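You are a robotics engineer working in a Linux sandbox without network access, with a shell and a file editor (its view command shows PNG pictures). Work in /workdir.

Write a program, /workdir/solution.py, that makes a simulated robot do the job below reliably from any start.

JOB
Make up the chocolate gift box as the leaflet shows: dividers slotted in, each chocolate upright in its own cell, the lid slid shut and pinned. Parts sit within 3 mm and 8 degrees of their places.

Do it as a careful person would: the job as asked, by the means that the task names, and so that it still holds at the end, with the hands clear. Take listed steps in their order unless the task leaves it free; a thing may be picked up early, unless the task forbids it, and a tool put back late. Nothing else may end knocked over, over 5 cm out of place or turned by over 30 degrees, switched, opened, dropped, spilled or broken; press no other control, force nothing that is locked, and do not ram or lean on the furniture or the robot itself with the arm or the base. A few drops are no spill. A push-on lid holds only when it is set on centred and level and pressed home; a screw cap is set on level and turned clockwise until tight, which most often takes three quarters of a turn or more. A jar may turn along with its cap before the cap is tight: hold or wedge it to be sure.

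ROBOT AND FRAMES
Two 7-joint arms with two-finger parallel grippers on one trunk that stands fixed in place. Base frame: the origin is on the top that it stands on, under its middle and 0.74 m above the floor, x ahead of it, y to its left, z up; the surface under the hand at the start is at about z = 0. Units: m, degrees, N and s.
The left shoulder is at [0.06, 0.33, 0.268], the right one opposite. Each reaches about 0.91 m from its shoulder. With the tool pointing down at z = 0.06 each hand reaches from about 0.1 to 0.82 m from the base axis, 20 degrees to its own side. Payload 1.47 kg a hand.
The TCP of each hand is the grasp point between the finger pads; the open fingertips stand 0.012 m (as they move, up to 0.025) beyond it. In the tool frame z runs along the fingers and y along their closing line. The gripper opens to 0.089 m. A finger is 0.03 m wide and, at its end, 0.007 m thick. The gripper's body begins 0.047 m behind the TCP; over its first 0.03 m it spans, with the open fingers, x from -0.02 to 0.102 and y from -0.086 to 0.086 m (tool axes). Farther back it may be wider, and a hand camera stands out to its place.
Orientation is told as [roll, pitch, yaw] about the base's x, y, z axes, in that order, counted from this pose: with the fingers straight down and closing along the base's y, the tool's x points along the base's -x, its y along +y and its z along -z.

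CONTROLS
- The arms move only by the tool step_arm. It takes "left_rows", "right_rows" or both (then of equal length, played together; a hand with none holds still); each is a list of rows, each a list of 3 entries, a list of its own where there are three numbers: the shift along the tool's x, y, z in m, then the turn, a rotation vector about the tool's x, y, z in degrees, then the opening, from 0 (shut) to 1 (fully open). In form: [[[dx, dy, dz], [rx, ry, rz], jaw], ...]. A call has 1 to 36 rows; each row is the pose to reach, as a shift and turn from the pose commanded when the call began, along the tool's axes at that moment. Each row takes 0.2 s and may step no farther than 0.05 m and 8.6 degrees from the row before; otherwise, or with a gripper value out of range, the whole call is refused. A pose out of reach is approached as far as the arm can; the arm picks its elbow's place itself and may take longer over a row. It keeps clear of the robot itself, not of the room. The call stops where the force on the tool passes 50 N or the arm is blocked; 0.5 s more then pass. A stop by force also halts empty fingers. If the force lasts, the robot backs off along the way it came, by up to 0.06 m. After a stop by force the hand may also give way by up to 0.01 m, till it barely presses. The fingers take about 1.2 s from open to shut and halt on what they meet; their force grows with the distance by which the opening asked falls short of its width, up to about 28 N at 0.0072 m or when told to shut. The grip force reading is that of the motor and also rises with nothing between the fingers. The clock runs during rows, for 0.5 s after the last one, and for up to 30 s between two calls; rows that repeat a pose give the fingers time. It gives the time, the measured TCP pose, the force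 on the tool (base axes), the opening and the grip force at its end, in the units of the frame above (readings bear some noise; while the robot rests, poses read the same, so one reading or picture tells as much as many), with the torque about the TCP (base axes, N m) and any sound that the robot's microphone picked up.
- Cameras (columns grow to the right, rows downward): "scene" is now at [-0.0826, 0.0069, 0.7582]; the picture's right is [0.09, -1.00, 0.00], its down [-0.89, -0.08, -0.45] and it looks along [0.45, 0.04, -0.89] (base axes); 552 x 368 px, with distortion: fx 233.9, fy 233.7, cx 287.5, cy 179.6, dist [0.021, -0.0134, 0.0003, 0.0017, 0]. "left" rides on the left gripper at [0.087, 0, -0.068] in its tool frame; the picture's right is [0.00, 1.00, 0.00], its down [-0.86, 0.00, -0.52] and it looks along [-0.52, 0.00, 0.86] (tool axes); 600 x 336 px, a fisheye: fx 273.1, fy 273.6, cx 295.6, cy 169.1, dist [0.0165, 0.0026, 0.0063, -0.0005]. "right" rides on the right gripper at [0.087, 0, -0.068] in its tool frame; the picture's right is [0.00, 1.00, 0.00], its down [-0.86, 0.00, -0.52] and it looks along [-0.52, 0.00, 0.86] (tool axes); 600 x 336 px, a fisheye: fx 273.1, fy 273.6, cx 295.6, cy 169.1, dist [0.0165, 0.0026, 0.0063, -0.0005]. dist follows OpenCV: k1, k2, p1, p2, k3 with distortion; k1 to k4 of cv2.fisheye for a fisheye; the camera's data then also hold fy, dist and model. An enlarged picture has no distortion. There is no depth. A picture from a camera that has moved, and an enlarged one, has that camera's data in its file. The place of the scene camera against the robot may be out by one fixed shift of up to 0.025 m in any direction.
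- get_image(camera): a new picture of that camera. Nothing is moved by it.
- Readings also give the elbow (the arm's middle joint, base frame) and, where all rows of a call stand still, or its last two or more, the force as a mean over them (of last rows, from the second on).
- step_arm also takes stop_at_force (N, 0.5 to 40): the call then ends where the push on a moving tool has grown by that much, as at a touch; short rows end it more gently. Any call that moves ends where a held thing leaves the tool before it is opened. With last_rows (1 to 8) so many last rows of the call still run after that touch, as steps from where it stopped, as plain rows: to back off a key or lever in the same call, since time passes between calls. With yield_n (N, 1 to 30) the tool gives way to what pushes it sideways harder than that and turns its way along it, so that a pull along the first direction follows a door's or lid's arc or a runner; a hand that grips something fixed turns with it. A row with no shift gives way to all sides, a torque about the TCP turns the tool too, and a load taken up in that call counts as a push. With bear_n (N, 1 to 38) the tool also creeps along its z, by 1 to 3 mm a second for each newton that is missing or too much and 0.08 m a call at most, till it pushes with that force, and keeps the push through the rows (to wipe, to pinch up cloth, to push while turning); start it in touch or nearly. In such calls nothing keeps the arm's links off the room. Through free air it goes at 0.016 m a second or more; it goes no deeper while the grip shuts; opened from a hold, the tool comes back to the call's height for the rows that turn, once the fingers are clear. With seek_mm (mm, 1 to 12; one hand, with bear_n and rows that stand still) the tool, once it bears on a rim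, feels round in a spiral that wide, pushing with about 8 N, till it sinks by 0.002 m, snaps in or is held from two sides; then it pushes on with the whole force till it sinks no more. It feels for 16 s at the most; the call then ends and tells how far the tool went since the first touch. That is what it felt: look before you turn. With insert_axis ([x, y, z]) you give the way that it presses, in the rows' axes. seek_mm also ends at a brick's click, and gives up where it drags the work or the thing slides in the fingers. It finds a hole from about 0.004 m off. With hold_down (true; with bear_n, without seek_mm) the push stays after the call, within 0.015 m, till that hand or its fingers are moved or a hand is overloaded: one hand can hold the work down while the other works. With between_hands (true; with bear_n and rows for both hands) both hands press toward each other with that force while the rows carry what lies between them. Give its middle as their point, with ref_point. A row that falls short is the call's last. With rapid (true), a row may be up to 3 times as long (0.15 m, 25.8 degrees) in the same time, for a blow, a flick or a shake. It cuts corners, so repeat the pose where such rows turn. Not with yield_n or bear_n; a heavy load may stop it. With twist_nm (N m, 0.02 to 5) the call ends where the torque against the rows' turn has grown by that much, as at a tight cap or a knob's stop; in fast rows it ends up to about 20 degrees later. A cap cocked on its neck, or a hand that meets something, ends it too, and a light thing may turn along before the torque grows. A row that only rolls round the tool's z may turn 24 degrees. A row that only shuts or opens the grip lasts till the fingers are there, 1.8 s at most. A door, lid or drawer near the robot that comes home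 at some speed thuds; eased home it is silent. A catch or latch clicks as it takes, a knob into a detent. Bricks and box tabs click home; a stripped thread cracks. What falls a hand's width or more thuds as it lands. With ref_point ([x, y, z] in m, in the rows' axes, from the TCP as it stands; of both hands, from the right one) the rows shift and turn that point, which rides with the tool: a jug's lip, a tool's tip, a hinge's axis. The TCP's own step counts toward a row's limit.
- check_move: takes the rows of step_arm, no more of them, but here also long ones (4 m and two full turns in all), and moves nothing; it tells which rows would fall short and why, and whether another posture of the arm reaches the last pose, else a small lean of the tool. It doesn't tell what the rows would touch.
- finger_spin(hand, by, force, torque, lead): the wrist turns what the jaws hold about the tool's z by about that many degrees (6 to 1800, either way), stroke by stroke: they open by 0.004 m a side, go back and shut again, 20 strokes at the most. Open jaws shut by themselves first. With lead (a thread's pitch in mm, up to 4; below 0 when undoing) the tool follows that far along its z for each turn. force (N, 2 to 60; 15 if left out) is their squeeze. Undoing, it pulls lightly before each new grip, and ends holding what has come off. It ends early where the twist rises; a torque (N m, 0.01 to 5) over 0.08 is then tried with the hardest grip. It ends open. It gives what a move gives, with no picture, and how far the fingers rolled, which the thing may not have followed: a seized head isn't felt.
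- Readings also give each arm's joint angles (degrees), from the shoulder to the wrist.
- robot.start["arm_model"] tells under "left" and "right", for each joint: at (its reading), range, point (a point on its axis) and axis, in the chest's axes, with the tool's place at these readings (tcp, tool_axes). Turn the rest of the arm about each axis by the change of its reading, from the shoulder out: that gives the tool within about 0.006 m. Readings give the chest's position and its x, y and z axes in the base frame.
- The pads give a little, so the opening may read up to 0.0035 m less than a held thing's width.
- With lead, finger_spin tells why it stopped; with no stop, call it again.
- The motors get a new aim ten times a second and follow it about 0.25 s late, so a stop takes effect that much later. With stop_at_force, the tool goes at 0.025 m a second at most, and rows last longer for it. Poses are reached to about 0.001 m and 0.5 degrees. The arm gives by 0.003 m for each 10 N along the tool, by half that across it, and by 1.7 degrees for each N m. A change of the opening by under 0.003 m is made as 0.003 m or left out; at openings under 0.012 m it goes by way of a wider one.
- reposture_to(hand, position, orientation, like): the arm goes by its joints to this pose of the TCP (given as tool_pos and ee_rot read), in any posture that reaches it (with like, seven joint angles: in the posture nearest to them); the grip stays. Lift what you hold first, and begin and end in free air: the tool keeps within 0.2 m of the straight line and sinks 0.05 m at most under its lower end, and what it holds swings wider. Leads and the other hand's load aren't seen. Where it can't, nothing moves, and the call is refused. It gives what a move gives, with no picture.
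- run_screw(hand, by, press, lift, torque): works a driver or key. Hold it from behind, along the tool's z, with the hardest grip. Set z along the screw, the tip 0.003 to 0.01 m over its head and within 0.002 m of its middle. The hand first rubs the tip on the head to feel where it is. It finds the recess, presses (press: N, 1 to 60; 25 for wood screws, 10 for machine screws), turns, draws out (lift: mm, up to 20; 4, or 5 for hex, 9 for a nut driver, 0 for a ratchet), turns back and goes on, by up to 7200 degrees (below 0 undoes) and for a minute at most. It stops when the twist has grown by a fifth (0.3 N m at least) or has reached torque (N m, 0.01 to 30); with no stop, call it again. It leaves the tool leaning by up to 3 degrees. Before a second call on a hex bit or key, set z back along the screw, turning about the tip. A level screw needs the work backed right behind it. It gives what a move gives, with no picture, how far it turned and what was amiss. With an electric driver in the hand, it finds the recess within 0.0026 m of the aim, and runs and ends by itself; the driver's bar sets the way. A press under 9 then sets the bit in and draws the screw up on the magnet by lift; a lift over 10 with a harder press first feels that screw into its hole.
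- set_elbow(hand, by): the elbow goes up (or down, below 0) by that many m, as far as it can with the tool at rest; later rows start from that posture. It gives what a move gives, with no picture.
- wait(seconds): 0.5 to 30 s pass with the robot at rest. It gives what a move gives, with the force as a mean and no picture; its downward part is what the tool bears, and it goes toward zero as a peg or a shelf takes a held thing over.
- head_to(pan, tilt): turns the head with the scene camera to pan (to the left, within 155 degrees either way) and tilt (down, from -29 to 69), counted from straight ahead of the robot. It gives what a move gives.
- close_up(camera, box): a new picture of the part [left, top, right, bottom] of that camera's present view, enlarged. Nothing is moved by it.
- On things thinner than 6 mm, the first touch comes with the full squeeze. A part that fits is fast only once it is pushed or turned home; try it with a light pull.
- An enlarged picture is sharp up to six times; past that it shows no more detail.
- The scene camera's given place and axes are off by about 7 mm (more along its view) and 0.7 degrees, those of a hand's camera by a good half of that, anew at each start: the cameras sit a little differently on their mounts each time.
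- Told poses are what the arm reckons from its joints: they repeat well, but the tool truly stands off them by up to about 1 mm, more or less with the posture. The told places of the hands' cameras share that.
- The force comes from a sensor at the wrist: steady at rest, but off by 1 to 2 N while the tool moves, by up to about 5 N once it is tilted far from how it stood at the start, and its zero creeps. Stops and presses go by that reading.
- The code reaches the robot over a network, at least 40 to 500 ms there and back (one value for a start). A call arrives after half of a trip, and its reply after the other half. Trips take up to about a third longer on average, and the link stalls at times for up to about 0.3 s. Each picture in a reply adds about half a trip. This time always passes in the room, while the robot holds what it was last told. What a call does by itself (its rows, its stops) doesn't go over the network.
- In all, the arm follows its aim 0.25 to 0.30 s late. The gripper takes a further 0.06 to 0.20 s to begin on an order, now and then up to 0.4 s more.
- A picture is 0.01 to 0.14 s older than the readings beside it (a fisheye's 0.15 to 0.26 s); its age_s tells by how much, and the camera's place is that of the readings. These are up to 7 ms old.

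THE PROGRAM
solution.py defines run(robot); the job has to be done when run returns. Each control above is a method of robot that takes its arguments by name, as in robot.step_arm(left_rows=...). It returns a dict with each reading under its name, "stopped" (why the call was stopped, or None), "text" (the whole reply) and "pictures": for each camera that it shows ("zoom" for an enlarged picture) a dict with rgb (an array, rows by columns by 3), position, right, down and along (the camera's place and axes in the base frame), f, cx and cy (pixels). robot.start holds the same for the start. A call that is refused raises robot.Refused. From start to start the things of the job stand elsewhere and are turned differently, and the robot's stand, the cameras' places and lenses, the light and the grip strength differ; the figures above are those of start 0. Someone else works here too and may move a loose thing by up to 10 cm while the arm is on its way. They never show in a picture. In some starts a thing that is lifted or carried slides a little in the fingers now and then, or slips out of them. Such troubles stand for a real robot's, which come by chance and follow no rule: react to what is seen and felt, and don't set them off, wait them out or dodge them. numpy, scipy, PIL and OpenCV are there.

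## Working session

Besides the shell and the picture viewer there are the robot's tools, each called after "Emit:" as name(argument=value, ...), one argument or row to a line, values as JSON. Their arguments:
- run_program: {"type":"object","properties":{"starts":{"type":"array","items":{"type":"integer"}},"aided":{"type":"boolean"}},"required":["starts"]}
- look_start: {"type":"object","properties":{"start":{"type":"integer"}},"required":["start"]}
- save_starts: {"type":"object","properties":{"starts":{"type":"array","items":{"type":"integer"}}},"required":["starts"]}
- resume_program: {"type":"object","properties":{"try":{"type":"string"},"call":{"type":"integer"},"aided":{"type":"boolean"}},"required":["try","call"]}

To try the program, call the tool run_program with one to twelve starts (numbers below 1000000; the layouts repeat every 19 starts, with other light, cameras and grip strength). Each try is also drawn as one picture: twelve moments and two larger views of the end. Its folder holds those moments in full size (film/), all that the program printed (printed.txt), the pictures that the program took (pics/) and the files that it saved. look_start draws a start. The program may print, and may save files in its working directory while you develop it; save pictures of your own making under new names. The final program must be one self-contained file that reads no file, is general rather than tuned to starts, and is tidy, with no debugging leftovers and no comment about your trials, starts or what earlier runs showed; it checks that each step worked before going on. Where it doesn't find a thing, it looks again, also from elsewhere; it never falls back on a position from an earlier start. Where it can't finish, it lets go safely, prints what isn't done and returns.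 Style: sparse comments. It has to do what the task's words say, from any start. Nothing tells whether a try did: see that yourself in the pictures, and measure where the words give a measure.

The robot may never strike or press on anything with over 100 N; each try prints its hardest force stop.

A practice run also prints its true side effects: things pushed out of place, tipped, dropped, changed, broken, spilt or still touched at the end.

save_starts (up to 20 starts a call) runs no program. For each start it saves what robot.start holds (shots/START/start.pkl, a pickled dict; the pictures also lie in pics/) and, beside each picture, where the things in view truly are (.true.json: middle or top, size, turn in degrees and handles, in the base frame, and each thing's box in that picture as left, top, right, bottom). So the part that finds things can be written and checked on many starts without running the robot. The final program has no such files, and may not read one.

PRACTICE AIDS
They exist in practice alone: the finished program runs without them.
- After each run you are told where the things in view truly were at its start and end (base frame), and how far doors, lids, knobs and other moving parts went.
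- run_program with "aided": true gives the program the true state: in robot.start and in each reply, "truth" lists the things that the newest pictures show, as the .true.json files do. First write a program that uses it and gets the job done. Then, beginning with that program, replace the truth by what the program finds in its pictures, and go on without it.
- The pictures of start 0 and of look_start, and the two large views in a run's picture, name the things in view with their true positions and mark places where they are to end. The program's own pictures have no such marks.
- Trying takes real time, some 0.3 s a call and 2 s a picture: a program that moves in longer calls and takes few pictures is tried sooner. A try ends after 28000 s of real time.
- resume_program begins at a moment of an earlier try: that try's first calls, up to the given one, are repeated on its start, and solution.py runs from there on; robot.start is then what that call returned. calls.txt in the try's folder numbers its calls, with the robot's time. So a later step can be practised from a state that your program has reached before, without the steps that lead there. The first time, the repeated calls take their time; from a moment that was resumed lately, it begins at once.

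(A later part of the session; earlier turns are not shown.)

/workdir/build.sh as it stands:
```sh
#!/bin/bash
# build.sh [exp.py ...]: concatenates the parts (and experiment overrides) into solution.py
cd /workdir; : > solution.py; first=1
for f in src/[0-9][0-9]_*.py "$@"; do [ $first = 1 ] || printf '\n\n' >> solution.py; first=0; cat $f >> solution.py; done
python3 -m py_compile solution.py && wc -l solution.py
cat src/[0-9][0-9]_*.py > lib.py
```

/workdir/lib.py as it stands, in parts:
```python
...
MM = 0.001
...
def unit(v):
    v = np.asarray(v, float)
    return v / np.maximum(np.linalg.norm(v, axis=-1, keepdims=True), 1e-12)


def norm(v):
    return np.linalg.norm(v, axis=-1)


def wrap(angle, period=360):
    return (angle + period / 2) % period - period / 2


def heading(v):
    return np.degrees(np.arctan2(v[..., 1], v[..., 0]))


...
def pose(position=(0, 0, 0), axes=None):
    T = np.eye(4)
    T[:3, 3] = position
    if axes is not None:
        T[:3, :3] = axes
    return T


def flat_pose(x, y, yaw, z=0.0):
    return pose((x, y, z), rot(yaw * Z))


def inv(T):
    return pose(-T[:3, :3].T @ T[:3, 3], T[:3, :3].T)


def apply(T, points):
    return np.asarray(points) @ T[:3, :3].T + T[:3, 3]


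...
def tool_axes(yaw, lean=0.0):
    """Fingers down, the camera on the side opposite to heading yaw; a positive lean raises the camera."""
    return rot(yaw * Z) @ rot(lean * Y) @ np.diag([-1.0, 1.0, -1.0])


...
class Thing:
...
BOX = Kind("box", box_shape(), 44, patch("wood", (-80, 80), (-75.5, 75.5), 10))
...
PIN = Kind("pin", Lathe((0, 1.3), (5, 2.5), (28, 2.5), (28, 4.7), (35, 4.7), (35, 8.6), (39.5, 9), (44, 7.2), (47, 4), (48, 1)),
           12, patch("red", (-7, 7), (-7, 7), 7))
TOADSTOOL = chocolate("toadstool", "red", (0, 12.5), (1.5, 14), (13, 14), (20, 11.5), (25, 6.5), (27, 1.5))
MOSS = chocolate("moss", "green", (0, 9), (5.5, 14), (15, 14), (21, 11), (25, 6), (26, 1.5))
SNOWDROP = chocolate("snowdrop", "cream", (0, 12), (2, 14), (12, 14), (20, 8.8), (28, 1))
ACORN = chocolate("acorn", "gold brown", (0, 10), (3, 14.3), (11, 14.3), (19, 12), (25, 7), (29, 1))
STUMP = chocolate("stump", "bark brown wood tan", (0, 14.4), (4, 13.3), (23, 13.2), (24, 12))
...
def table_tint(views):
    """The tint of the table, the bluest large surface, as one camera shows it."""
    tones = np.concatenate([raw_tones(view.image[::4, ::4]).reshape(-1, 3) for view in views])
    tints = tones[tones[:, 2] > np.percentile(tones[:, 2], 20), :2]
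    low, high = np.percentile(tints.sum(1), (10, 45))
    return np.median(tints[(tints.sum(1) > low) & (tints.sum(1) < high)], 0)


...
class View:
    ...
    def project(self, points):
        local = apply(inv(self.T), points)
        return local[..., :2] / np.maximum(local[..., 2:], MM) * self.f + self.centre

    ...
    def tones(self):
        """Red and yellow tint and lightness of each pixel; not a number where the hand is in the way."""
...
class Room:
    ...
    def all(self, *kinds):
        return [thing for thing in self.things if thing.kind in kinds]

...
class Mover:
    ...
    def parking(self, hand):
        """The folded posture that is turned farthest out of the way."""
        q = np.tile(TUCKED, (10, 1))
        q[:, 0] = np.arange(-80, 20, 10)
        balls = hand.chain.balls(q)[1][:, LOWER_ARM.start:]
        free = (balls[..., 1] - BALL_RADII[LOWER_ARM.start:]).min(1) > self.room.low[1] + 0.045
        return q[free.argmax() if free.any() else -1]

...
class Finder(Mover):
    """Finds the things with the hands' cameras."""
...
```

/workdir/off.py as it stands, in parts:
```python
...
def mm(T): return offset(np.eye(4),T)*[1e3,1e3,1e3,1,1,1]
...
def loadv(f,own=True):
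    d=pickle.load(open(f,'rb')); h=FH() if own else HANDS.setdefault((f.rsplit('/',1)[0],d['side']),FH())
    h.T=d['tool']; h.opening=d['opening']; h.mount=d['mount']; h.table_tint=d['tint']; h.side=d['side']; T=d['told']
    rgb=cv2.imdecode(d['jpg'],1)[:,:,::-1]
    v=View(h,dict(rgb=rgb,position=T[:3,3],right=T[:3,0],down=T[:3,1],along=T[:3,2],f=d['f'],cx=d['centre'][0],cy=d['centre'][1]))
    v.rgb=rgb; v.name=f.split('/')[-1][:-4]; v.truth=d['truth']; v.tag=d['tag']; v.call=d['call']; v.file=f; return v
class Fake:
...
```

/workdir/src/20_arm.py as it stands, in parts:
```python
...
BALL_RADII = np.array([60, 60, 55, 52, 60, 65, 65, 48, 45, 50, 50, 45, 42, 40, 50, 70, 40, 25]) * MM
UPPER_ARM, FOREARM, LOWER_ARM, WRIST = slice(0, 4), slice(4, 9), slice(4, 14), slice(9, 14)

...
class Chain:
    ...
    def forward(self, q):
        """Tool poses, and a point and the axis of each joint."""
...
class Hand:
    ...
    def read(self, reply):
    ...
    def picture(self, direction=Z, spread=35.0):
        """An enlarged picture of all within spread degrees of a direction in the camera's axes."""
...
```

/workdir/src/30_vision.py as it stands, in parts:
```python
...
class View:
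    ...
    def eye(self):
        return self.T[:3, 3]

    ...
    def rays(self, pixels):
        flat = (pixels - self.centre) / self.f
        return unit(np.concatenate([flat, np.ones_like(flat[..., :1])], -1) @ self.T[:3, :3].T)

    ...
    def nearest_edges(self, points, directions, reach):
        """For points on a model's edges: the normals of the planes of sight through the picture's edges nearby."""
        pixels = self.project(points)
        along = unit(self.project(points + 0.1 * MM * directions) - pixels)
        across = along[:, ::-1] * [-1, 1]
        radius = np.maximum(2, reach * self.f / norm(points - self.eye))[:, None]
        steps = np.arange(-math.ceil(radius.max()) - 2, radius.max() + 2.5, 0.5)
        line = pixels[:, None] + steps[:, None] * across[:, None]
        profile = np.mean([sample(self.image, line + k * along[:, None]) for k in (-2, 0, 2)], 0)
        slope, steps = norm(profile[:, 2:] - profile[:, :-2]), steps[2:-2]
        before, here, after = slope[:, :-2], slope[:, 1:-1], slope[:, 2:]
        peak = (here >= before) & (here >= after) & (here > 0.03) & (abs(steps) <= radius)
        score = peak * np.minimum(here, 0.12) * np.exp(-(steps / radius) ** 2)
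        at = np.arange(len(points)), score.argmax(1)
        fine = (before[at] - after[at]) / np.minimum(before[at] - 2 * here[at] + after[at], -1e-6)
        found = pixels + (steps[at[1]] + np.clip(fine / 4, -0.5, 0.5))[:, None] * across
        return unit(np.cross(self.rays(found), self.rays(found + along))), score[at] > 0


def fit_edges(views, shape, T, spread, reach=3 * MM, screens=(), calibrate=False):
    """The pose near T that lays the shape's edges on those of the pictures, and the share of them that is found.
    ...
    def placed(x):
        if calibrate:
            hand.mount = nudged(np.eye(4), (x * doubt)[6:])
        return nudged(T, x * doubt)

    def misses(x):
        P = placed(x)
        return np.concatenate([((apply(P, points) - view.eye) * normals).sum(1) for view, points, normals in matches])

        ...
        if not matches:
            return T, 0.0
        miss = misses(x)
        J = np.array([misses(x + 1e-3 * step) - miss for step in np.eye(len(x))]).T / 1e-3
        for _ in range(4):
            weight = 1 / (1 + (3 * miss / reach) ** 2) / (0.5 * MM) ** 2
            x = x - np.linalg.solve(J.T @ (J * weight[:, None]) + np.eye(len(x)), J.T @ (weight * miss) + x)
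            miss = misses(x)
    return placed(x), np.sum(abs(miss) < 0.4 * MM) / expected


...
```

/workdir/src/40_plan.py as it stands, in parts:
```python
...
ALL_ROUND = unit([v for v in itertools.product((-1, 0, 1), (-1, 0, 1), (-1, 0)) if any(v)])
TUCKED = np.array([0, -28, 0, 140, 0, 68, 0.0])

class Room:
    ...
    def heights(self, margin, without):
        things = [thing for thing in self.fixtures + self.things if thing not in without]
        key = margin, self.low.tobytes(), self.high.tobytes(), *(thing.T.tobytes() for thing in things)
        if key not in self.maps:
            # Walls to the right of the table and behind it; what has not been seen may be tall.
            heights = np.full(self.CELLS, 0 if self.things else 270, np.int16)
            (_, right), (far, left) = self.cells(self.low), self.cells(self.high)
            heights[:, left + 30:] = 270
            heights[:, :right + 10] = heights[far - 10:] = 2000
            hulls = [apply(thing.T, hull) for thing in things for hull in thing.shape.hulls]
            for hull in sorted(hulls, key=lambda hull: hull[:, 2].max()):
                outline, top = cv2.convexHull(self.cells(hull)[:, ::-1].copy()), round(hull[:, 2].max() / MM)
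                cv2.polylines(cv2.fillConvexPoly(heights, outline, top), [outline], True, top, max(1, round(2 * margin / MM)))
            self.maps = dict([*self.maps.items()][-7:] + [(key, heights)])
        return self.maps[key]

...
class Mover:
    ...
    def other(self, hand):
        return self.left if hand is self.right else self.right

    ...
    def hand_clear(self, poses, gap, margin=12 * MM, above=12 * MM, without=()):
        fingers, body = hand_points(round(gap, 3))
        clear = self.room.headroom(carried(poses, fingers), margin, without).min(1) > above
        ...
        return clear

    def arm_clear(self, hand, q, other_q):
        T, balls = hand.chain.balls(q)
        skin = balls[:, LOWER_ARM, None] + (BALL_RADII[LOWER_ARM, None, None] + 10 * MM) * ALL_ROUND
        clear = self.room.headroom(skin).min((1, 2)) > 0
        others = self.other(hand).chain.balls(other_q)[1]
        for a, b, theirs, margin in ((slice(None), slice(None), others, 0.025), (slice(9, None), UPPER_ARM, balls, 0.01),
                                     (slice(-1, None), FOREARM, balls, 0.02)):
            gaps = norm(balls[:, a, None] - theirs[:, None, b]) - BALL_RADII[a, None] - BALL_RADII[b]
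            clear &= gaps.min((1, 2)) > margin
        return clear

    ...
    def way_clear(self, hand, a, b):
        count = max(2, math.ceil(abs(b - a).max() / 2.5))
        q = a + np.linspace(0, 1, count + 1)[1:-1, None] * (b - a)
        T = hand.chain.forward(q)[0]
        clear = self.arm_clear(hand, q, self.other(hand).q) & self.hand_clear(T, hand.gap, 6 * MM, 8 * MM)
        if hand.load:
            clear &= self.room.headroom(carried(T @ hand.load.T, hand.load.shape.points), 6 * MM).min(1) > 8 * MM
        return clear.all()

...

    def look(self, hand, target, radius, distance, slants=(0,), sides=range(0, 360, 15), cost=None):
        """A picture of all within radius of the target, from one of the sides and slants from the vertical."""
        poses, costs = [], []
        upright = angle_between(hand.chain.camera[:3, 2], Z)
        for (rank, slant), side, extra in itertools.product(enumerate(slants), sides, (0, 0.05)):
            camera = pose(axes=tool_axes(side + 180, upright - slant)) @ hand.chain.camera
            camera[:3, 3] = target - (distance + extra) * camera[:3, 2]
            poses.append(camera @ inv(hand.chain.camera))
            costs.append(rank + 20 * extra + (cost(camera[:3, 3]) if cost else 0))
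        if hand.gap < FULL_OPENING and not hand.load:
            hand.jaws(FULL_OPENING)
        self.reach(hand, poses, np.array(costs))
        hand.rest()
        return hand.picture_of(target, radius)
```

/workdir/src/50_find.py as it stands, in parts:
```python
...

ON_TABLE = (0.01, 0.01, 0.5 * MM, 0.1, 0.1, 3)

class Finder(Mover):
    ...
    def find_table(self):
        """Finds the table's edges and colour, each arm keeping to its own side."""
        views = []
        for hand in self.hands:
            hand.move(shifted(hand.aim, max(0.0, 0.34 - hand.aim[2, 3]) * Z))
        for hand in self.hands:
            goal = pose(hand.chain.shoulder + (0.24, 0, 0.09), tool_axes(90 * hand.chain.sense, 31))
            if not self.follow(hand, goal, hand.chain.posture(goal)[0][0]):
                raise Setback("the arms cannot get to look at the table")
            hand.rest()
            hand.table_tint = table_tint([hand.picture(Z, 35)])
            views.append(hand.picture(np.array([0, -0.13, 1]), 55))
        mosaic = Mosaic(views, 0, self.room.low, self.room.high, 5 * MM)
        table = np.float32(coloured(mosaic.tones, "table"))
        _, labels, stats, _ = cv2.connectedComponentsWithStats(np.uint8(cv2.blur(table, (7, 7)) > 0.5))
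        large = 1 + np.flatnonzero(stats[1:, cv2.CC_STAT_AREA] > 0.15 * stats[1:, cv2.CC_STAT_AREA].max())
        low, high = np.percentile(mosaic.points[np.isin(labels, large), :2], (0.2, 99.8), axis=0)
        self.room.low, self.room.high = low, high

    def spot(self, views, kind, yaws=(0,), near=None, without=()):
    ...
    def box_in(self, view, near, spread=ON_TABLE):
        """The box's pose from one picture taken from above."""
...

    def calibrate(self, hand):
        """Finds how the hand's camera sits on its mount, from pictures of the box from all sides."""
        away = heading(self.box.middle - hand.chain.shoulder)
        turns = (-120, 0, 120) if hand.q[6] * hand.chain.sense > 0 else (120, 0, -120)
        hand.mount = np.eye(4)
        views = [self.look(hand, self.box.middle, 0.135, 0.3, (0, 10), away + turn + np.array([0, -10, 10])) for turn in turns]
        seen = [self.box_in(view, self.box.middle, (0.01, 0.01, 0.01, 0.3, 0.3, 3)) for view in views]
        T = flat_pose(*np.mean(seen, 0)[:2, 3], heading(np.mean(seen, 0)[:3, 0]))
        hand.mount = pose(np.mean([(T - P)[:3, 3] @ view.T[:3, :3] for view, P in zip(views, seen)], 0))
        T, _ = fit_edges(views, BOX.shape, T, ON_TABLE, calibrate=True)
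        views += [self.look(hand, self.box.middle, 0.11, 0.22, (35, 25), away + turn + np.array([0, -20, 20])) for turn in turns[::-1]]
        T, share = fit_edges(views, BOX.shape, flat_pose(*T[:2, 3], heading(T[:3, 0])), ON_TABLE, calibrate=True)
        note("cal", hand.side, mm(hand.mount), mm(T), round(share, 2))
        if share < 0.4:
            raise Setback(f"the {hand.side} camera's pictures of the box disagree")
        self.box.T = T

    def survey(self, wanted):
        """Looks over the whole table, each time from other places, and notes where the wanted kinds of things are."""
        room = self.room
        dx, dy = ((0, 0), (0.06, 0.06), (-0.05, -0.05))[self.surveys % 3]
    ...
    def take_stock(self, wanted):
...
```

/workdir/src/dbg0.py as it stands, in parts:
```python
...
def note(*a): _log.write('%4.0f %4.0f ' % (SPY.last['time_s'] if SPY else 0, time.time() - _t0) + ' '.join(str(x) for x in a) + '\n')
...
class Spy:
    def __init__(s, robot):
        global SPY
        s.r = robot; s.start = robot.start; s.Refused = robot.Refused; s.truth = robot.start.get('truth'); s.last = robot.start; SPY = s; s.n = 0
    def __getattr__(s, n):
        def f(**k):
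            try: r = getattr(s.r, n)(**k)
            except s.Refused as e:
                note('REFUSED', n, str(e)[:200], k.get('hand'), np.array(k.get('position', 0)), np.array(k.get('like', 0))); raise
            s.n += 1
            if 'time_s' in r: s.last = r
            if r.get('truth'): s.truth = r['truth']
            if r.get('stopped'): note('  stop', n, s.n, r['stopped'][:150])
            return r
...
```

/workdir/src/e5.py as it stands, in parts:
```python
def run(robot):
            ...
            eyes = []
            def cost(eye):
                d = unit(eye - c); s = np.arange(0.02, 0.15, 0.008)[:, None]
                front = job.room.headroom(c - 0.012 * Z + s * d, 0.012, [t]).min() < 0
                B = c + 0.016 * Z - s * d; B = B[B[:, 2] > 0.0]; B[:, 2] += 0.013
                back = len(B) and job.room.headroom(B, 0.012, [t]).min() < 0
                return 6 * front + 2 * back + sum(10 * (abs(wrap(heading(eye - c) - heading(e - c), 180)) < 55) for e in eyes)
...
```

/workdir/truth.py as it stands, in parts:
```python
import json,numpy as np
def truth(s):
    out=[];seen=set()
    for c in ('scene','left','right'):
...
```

```bash
cd /workdir && cat > ed.py <<'E'
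def sub(f,*pairs):
    f='/workdir/src/'+f; s=open(f).read()
    for a,b in zip(pairs[::2],pairs[1::2]):
        assert s.count(a)==1,(s.count(a),a); s=s.replace(a,b)
    open(f,'w').write(s)
def span(f,a,b,new):
    f='/workdir/src/'+f; s=open(f).read(); i=s.index(a); j=s.index(b,i) if b else len(s); open(f,'w').write(s[:i]+new+s[j:])
E
python3 - <<'E'
from ed import *
sub('30_vision.py','return unit(np.cross(self.rays(found), self.rays(found + along))), score[at] > 0','return unit(np.cross(self.rays(found), self.rays(found + along))) @ self.T[:3, :3], score[at] > 0',
'((apply(P, points) - view.eye) * normals).sum(1)','(apply(inv(view.T) @ P, points) * normals).sum(1)',
"the normals of the planes of sight through the picture's edges nearby.","the planes of sight through the picture's edges nearby, in the camera's axes.",
'return placed(x), np.sum(abs(miss) < 0.4 * MM) / expected','return placed(x), float(np.sum(abs(miss) < 0.4 * MM) / expected)')
sub('40_plan.py','def arm_clear(self, hand, q, other_q):','def arm_clear(self, hand, q, other_q, margin=15 * MM):','None] + 10 * MM) * ALL_ROUND','None] + margin) * ALL_ROUND',
'''        for a, b, theirs, margin in ((slice(None), slice(None), others, 0.025), (slice(9, None), UPPER_ARM, balls, 0.01),
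                                     (slice(-1, None), FOREARM, balls, 0.02)):''','''        for a, b, theirs in ((WHOLE_ARM, WHOLE_ARM, others), (WRIST_AND_HAND, UPPER_ARM, balls), (CAMERA, FOREARM, balls)):''',
'self.arm_clear(hand, q, self.other(hand).q) & self.hand_clear(T, hand.gap, 6 * MM, 8 * MM)','''self.arm_clear(hand, q, self.other(hand).q, 7 * MM)
        clear[:3] = True
        clear &= self.hand_clear(T, hand.gap, 6 * MM, 8 * MM)''','heights[:, :right + 10] = heights[far - 10:] = 2000','heights[:, :right] = heights[far:] = 2000')
sub('20_arm.py','UPPER_ARM, FOREARM, LOWER_ARM, WRIST = slice(0, 4), slice(4, 9), slice(4, 14), slice(9, 14)','WHOLE_ARM, UPPER_ARM, FOREARM, LOWER_ARM = slice(0, 18), slice(0, 4), slice(4, 9), slice(4, 14)\nWRIST_AND_HAND, CAMERA = slice(9, 18), slice(17, 18)')
sub('50_find.py','pose(hand.chain.shoulder + (0.24, 0, 0.09), tool_axes(90 * hand.chain.sense, 31))','pose(hand.chain.shoulder + (0.34, 0, 0.09), tool_axes(180, 15))',
'views.append(hand.picture(np.array([0, -0.13, 1]), 55))','views.append(hand.picture(np.array([0, -0.2, 1]), 55))',
'''        self.room.low, self.room.high = low, high
''','''        self.room.low, self.room.high = np.array([self.room.low[0], low[1]]), high
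''')
span('50_find.py','    def calibrate(','        note("cal"','''    def calibrate(self, hand):
        """Finds how the hand's camera sits on its mount, from pictures of the box from all sides."""
        middle, views = self.box.middle, []

        def look_around(*how):
            sides = []
            for _ in range(3):
                views.append(self.look(hand, middle, *how, cost=lambda _, side: sum(max(0, 110 - abs(wrap(side - s))) for s in sides) / 10))
                sides.append(heading(hand.T[:3, 0]))

        hand.mount = np.eye(4)
        look_around(0.135, 0.3, (0, 12))
        seen = [self.box_in(view, middle, (0.01, 0.01, 0.01, 0.3, 0.3, 3)) for view in views]
        system = np.vstack([np.c_[-view.T[:3, :3], X, Y] for view in views])
        shifts = np.linalg.lstsq(system, np.concatenate([T[:3, 3] for T in seen]), rcond=None)[0]
        hand.mount = pose(shifts[:3])
        T, _ = fit_edges(views, BOX.shape, flat_pose(*shifts[3:], heading(np.mean(seen, 0)[:3, 0])), ON_TABLE, calibrate=True)
        look_around(0.11, 0.22, (38, 28))
        T, share = fit_edges(views, BOX.shape, flat_pose(*T[:2, 3], heading(T[:3, 0])), ON_TABLE, calibrate=True)
''')
sub('40_plan.py','slants=(0,), sides=range(0, 360, 15), cost=None','slants=(0,), cost=lambda eye, side: 0','enumerate(slants), sides,','enumerate(slants), range(0, 360, 15),','(cost(camera[:3, 3]) if cost else 0)','cost(camera[:3, 3], side)','from one of the sides and slants','at one of the slants')
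sub('e5.py','def cost(eye):','def cost(eye, side):')
E
./build.sh src/dbg0.py src/e5.py
```

```text
999 solution.py
```

Emit:
run_program(
  starts=[4,14],
  aided=true,
)

```text
start 4: the program crashed; ended at 70 s after 43 calls; force stops 0; side effects: none; picture: runs/010_start4/film.png
truly, at the start (base frame, m): wooden chocolate box middle [0.185, -0.104, 0.023], turned -88.0 degrees; long divider middle [0.116, -0.513, 0.019], turned -103.0 degrees; long divider middle [0.157, -0.522, 0.019], turned -103.0 degrees; short divider middle [0.198, -0.532, 0.019], turned -103.0 degrees; short divider middle [0.239, -0.541, 0.019], turned -103.0 degrees; moss chocolate middle [0.257, 0.198, 0.013], turned 136.0 degrees; toadstool chocolate middle [0.06, -0.08, 0.014], turned -132.0 degrees; stump chocolate middle [0.305, -0.023, 0.012], turned -11.0 degrees; snowdrop chocolate middle [0.32, 0.05, 0.011], turned -46.0 degrees; acorn chocolate middle [0.077, 0.046, 0.013], turned -85.0 degrees; moss chocolate middle [0.206, 0.153, 0.025], turned 111.0 degrees; toadstool chocolate middle [0.082, 0.095, 0.013], turned -83.0 degrees; stump chocolate middle [0.116, 0.237, 0.012], turned 151.0 degrees; snowdrop chocolate middle [0.068, -0.204, 0.014], turned 30.0 degrees; sliding lid middle [0.228, -0.306, 0.009], turned -89.0 degrees; toadstool lock pin middle [0.016, 0.189, 0.006], turned -143.0 degrees
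truly, at the end (base frame, m): wooden chocolate box middle [0.185, -0.104, 0.023], turned -88.0 degrees; long divider middle [0.116, -0.513, 0.019], turned -103.0 degrees; long divider middle [0.157, -0.522, 0.019], turned -103.0 degrees; short divider middle [0.198, -0.532, 0.019], turned -103.0 degrees; short divider middle [0.239, -0.541, 0.019], turned -103.0 degrees; moss chocolate middle [0.257, 0.198, 0.013], turned 136.0 degrees; toadstool chocolate middle [0.06, -0.08, 0.014], turned -132.0 degrees; stump chocolate middle [0.305, -0.023, 0.012], turned -11.0 degrees; snowdrop chocolate middle [0.32, 0.05, 0.011], turned -46.0 degrees; acorn chocolate middle [0.077, 0.046, 0.013], turned -85.0 degrees; moss chocolate middle [0.206, 0.153, 0.025], turned 111.0 degrees; toadstool chocolate middle [0.082, 0.095, 0.013], turned -83.0 degrees; stump chocolate middle [0.116, 0.237, 0.012], turned 151.0 degrees; snowdrop chocolate middle [0.068, -0.204, 0.014], turned 30.0 degrees; sliding lid middle [0.228, -0.306, 0.009], turned -89.0 degrees; toadstool lock pin middle [0.016, 0.189, 0.006], turned -143.0 degrees
Traceback (most recent call last):
  File "solution.py", line 982, in run
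    job.calibrate(job.left); job.calibrate(job.right); job.take_stock(wanted)
                             ~~~~~~~~~~~~~^^^^^^^^^^^
  File "solution.py", line 897, in calibrate
    look_around(0.135, 0.3, (0, 12))
    ~~~~~~~~~~~^^^^^^^^^^^^^^^^^^^^^
  File "solution.py", line 893, in look_around
    views.append(self.look(hand, middle, *how, cost=lambda _, side: sum(max(0, 110 - abs(wrap(side - s))) for s in sides) / 10))
                 ~~~~~~~~~^^^^^^^^^^^^^^^^^^^^^^^^^^^^^^^^^^^^^^^^^^^^^^^^^^^^^^^^^^^^^^^^^^^^^^^^^^^^^^^^^^^^^^^^^^^^^^^^^^^^^
  File "solution.py", line 816, in look
    self.reach(hand, poses, np.array(costs))
    ~~~~~~~~~~^^^^^^^^^^^^^^^^^^^^^^^^^^^^^^
  File "solution.py", line 803, in reach
    raise Setback(f"the {hand.side} hand finds no free way")
<run_path>.Setback: the right hand finds no free way

start 14: the program ran to its end; ended at 190 s after 130 calls; force stops 0; side effects: none; picture: runs/010_start14/film.png
truly, at the start (base frame, m): wooden chocolate box middle [0.347, 0.057, 0.023], turned -91.0 degrees; long divider middle [0.325, -0.32, 0.019], turned -110.0 degrees; long divider middle [0.364, -0.334, 0.019], turned -110.0 degrees; short divider middle [0.404, -0.348, 0.019], turned -110.0 degrees; short divider middle [0.443, -0.362, 0.019], turned -110.0 degrees; moss chocolate middle [0.309, 0.425, 0.014], turned 93.0 degrees; toadstool chocolate middle [0.469, 0.052, 0.014], turned 30.0 degrees; stump chocolate middle [0.264, 0.403, 0.012], turned 1.0 degrees; snowdrop chocolate middle [0.474, 0.166, 0.014], turned 179.0 degrees; acorn chocolate middle [0.312, 0.212, 0.027], turned -135.0 degrees; moss chocolate middle [0.462, 0.249, 0.013], turned -86.0 degrees; toadstool chocolate middle [0.37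, 0.507, 0.014], turned 141.0 degrees; stump chocolate middle [0.231, 0.1, 0.012], turned -175.0 degrees; snowdrop chocolate middle [0.229, 0.233, 0.011], turned 41.0 degrees; sliding lid middle [0.392, -0.13, 0.009], turned -78.0 degrees; toadstool lock pin middle [0.185, 0.39, 0.006], turned 16.0 degrees
truly, at the end (base frame, m): wooden chocolate box middle [0.347, 0.057, 0.023], turned -91.0 degrees; long divider middle [0.325, -0.32, 0.019], turned -110.0 degrees; long divider middle [0.364, -0.334, 0.019], turned -110.0 degrees; short divider middle [0.404, -0.348, 0.019], turned -110.0 degrees; short divider middle [0.443, -0.362, 0.019], turned -110.0 degrees; moss chocolate middle [0.31, 0.424, 0.014], turned 93.0 degrees; toadstool chocolate middle [0.469, 0.052, 0.014], turned 30.0 degrees; stump chocolate middle [0.264, 0.403, 0.012], turned 1.0 degrees; snowdrop chocolate middle [0.474, 0.166, 0.014], turned 179.0 degrees; acorn chocolate middle [0.312, 0.212, 0.027], turned -135.0 degrees; moss chocolate middle [0.462, 0.249, 0.013], turned -86.0 degrees; toadstool chocolate middle [0.37, 0.507, 0.014], turned 141.0 degrees; stump chocolate middle [0.231, 0.1, 0.012], turned -175.0 degrees; snowdrop chocolate middle [0.229, 0.233, 0.011], turned 41.0 degrees; sliding lid middle [0.392, -0.13, 0.009], turned -78.0 degrees; toadstool lock pin middle [0.185, 0.39, 0.006], turned 16.0 degrees
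```

```bash
cd /workdir && grep -E "table|cal|REF|stop|setb" runs/010_start4/log.txt; cat runs/010_start14/log.txt | cut -c1-120; tail -4 runs/010_start4/calls.txt
```

```text
  11   15 table [-0.06 -0.75] [0.6 0.5]
  47   47 REFUSED reposture_to it found no way there; nothing moved left [ 0.15 -0.12  0.28] [ 63.72   1.95  30.33 109.47 -30.58  81.45 117.19]
  70   74 cal left [ 0.39  1.6  -2.46 -0.11 -0.23  0.7 ] [ 184.61 -104.48    0.59   -0.04    0.01  -87.89] 0.84
  12   16 table [-0.06 -0.54] [0.75 0.7 ]
  31   36 box 0.94 [348.    58.15  89.  ]
  31   37 leaflet 2.29 [512.  68.  -1.]
  31   38 rack 0.85 [ 384.95 -339.05   70.  ]
  31   39 lid 1.14 [ 391.79 -129.05  -78.  ]
  31   39 slab 0.79 [349.69 286.31   0.  ]
  31   39 pin holder 0.85 [348.42 430.08   0.  ]
  31   39 moss 0.89 [462. 246.]
  31   39 moss 0.88 [308. 428.]
  31   39 toadstool 0.86 [466.  50.]
  31   40 toadstool 0.84 [370. 508.]
  31   40 pin 0.82 [190. 378.]
  31   40 acorn 0.67 [314. 210.]
  31   40 snowdrop 0.6 [238. 230.]
  31   40 snowdrop 0.6 [262. 404.]
  31   40 stump 0.51 [ 352. -216.]
  31   40 stump 0.52 [ 384. -208.]
  52   71 box_in 0.96 [0.64, 0.21, 0.8, 0.31]
  52   71 box_in 0.95 [0.66, 0.25, 0.82, 0.21]
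  52   72 box_in 0.96 [0.68, 0.27, 0.84, 0.25]
  68   95 cal left [-0.56  0.51  0.47 -0.15  0.14 -0.19] [347.61  56.25   0.55   0.06  -0.24 -90.8 ] 0.85
  90  122 box_in 0.94 [0.67, 0.26, 0.8, 0.26]
  90  123 box_in 0.92 [0.66, 0.29, 0.84, 0.3]
  90  124 box_in 0.94 [0.67, 0.28, 0.81, 0.3]
 106  142 cal right [-1.68 -1.67 -7.44  0.06  0.27 -0.42] [347.32  57.5   -0.3    0.24  -0.03 -90.8 ] 0.87
 106  142 box 0.89 [348.    57.85  89.  ]
 106  143 leaflet 2.3 [512.  40.   3.]
 106  143 rack 0.87 [ 384.95 -340.95   70.  ]
 106  144 lid 1.15 [ 394.11 -128.    -78.  ]
 106  144 slab 0.89 [349.16 285.16   0.  ]
 106  144 pin holder 0.85 [348.83 428.42   0.  ]
 106  144 moss 0.89 [462. 248.]
 106  144 moss 0.88 [308. 426.]
 106  144 toadstool 0.84 [370. 506.]
 106  144 toadstool 0.83 [466.  52.]
 106  144 pin 0.81 [190. 376.]
 106  144 acorn 0.68 [314. 212.]
 106  144 snowdrop 0.64 [238. 232.]
 106  144 snowdrop 0.59 [264. 402.]
 106  144 stump 0.51 [ 352. -216.]
 106  144 stump 0.53 [ 384. -208.]
 190  254 end
39 65.5 s close_up
40 68.6 s reposture_to
41 69.8 s wait
42 69.9 s close_up
```

```bash
cd /workdir && python3 - <<'E'
from off import *
j=Finder(Fake(4)); print(mm(j.left.chain.forward(j.parking(j.left))[0][0]))
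for q in ([0,-20,0,125,0,75,0],[0,-25,0,125,0,80,0],[0,-30,0,128,0,82,0],[0,-35,0,132,0,83,0]): print(q,mm(j.left.chain.forward(np.array(q))[0][0]))
V=[loadv(f'runs/010_start14/v{k:03d}.pkl') for k in range(8)]
for v in V: print(v.hand.side,v.hand.table_tint*100,table_tint([v])*100)
cv2.imwrite('tmp/a.png',cv2.resize(np.vstack([np.hstack([v.rgb for v in V[:4]]),np.hstack([v.rgb for v in V[4:]])])[:,:,::-1],None,fx=.55,fy=.55,interpolation=cv2.INTER_AREA))
E
```

```text
[ 117.62  656.39  248.25 -137.89 -115.7    -0.01]
[0, -20, 0, 125, 0, 75, 0] [436.04 329.94 300.84 180.    -0.01   0.01]
[0, -25, 0, 125, 0, 80, 0] [410.54 329.94 325.92 180.    -0.01   0.01]
[0, -30, 0, 128, 0, 82, 0] [384.94 329.94 330.41 180.    -0.01   0.01]
[0, -35, 0, 132, 0, 83, 0] [360.36 329.94 326.64 180.    -0.01   0.01]Traceback (most recent call last):
  File "<stdin>", line 5, in <module>
TypeError: unsupported operand type(s) for *: 'NoneType' and 'int'
```

View /workdir/tmp/a.png

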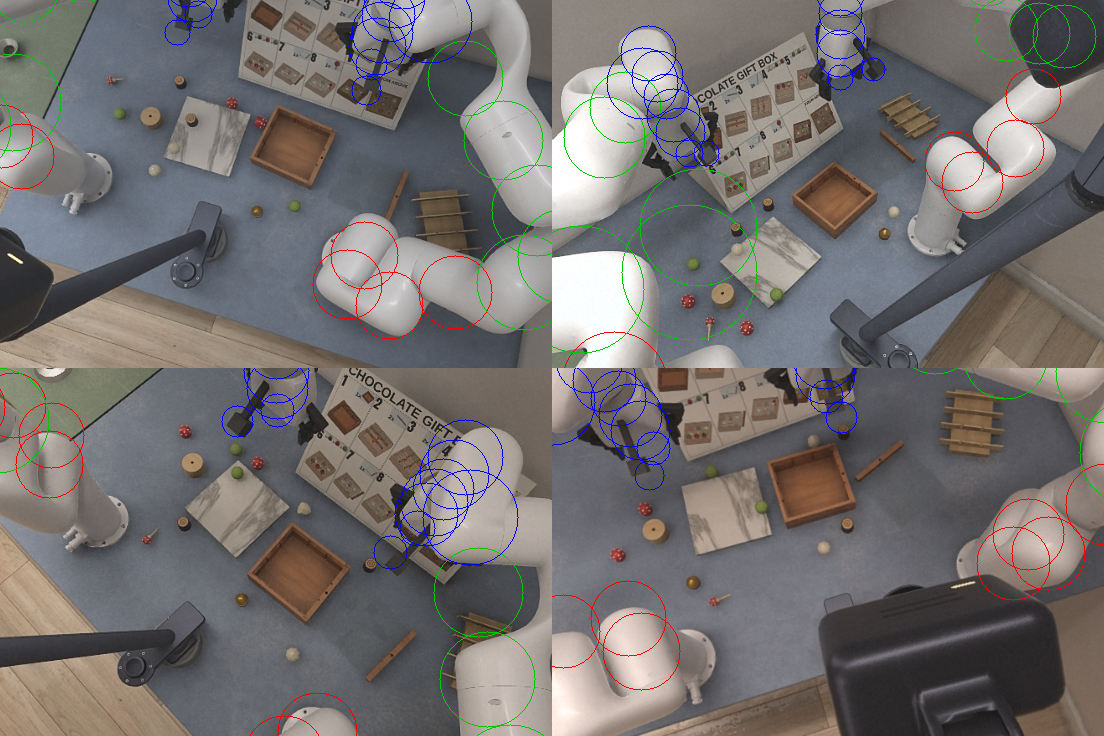

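```bash
cd /workdir && sed -i 's/TUCKED = np.array(\[0, -28, 0, 140, 0, 68, 0.0\])/TUCKED = np.array([0, -35, 0, 132, 0, 83, 0.0])/' src/40_plan.py && python3 - <<'E'
from off import *
V=[loadv(f'runs/010_start14/v{k:03d}.pkl') for k in range(8)]
for v in V[1:]: print(v.hand.side,v.hand.table_tint if v.hand.table_tint is None else v.hand.table_tint*100,table_tint([v])*100)
cv2.imwrite('tmp/a.png',cv2.resize(np.vstack([np.hstack([v.rgb for v in V[:4]]),np.hstack([v.rgb for v in V[4:]])])[:,:,::-1],None,fx=.55,fy=.55,interpolation=cv2.INTER_AREA))
E
```

```text
right [-7.51 -6.42] [1.78 5.  ]
left None [-8.03 -6.49]
left [-8.03 -6.49] [-6.94 -4.71]
right [-7.51 -6.42] [-7.39 -6.38]
right [-7.51 -6.42] [-7.7  -6.73]
left [-8.03 -6.49] [-8.11 -6.46]
left [-8.03 -6.49] [-8.02 -6.49]
```

```bash
cd /workdir && python3 - <<'E'
from off import *
V=[loadv(f'runs/010_start14/v{k:03d}.pkl') for k in range(4,8)]
for v in V:
  for p in ((.474,.166,.018),(.229,.233,.018),(.264,.403,.024),(.231,.1,.024),(.35,.3,.012),(.525,.0,.01)):
    u=v.project(np.array(p)).astype(int)
    if (u>8).all() and (u<590).all(): t=v.tones[u[1]-7:u[1]+8,u[0]-7:u[0]+8].reshape(-1,3); print(v.name,p,np.percentile(heading(t),(10,50,90)),np.percentile(norm(t[:,:2]),(10,50,90))*100,np.percentile(t[:,2],(10,50,90)),v.rgb[u[1],u[0]])
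E
```

```text
v005 (0.474, 0.166, 0.018) [nan nan nan] [nan nan nan] [nan nan nan] [221 209 179]
v005 (0.231, 0.1, 0.024) [44.36 48.63 51.14] [14.99 17.84 20.9 ] [0.12 0.37 0.42] [195 169 134]
v005 (0.525, 0.0, 0.01) [32.58 47.37 63.9 ] [1.27 1.61 1.95] [0.47 0.48 0.49] [211 207 193]
v006 (0.229, 0.233, 0.018) [ 68.47  92.9  102.98] [ 4.13  6.54 12.29] [0.09 0.25 0.26] [255 255 233]
v006 (0.264, 0.403, 0.024) [51.06 54.43 63.22] [12.32 18.1  21.37] [0.04 0.1  0.16] [225 194 155]
v006 (0.35, 0.3, 0.012) [41.14 48.37 55.69] [1.57 1.84 2.07] [0.1  0.13 0.15] [226 222 207]
v007 (0.474, 0.166, 0.018) [ 73.63  96.5  127.71] [1.15 5.64 9.53] [0.37 0.4  0.41] [255 255 241]
v007 (0.229, 0.233, 0.018) [-126.53   95.09  117.84] [ 1.89  3.93 11.21] [0.27 0.39 0.41] [255 254 237]
v007 (0.264, 0.403, 0.024) [49.51 54.68 61.93] [14.12 15.27 16.57] [0.22 0.26 0.3 ] [242 217 181]
v007 (0.231, 0.1, 0.024) [47.41 51.09 59.3 ] [16.   19.13 21.6 ] [0.18 0.22 0.28] [218 187 151]
v007 (0.35, 0.3, 0.012) [22.87 33.45 46.11] [1.12 1.36 1.49] [0.32 0.34 0.37] [243 237 223]
v007 (0.525, 0.0, 0.01) [45.57 55.21 67.09] [1.65 1.81 2.04] [0.32 0.35 0.36] [247 243 226]
```

View /workdir/tmp/a.png

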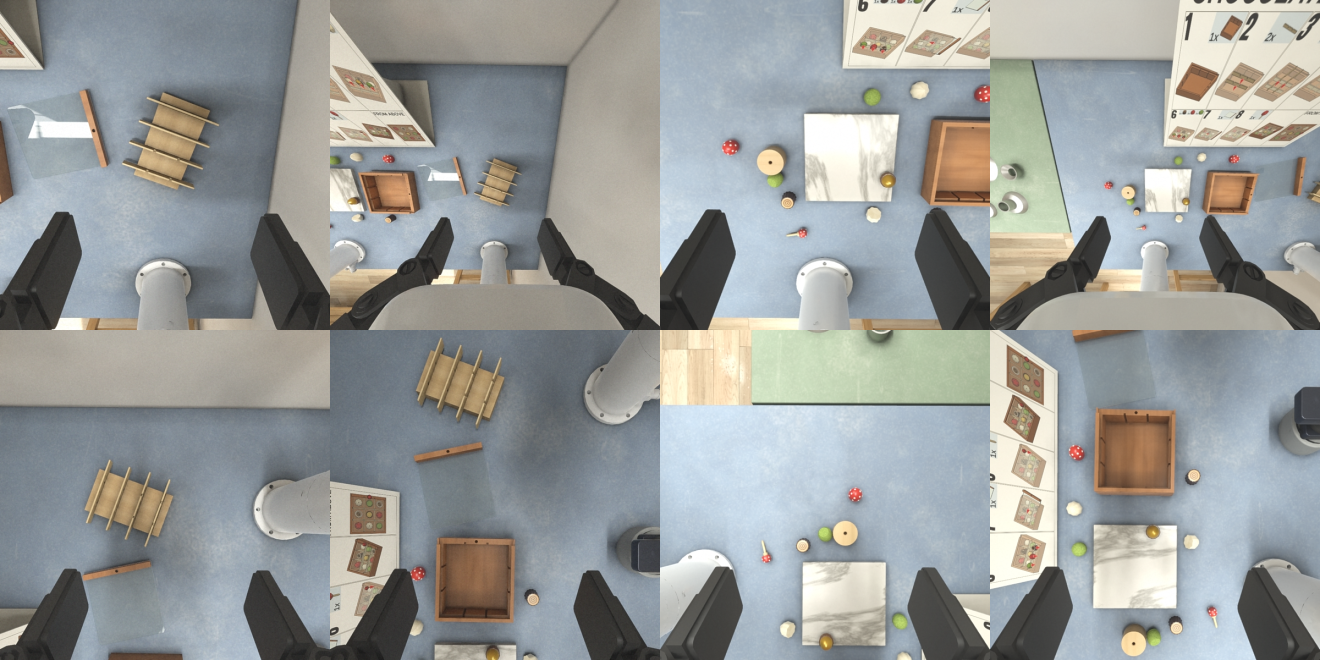

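```bash
cd /workdir
python3 - <<'E'
from ed import *
sub('50_find.py','ON_TABLE = (0.01, 0.01, 0.5 * MM, 0.1, 0.1, 3)','ON_TABLE = (0.01, 0.01, 0.7 * MM, 0.2, 0.2, 3)')
sub('dbg0.py',"            if r.get('truth'): s.truth = r['truth']\n","            if r.get('truth'): s.truth = r['truth']; s.seen.update({(t['name'], tuple(np.round(t['centre'], 2))): t for t in s.truth})\n","SPY = s; s.n = 0","SPY = s; s.n = 0; s.seen = {}")
sub('e5.py',"job.take_stock(wanted)\n","""job.take_stock(wanted)
    small = (MOSS, TOADSTOOL, PIN, ACORN, SNOWDROP, STUMP)
    job.room.things = [t for t in job.room.things if t.kind not in small]
    for t in SPY.seen.values():
        k = [k for k in small if t['name'].startswith(k.name)] if 'pin' not in t['name'] else [PIN]
        if k and all(norm(u.T[:2, 3] - t['centre'][:2]) > .01 for u in job.room.things): job.room.things.append(Thing(k[0], pose(np.array(t['centre']) - .014 * Z)))
""")
E
./build.sh src/dbg0.py src/e5.py
```

```text
1004 solution.py
```

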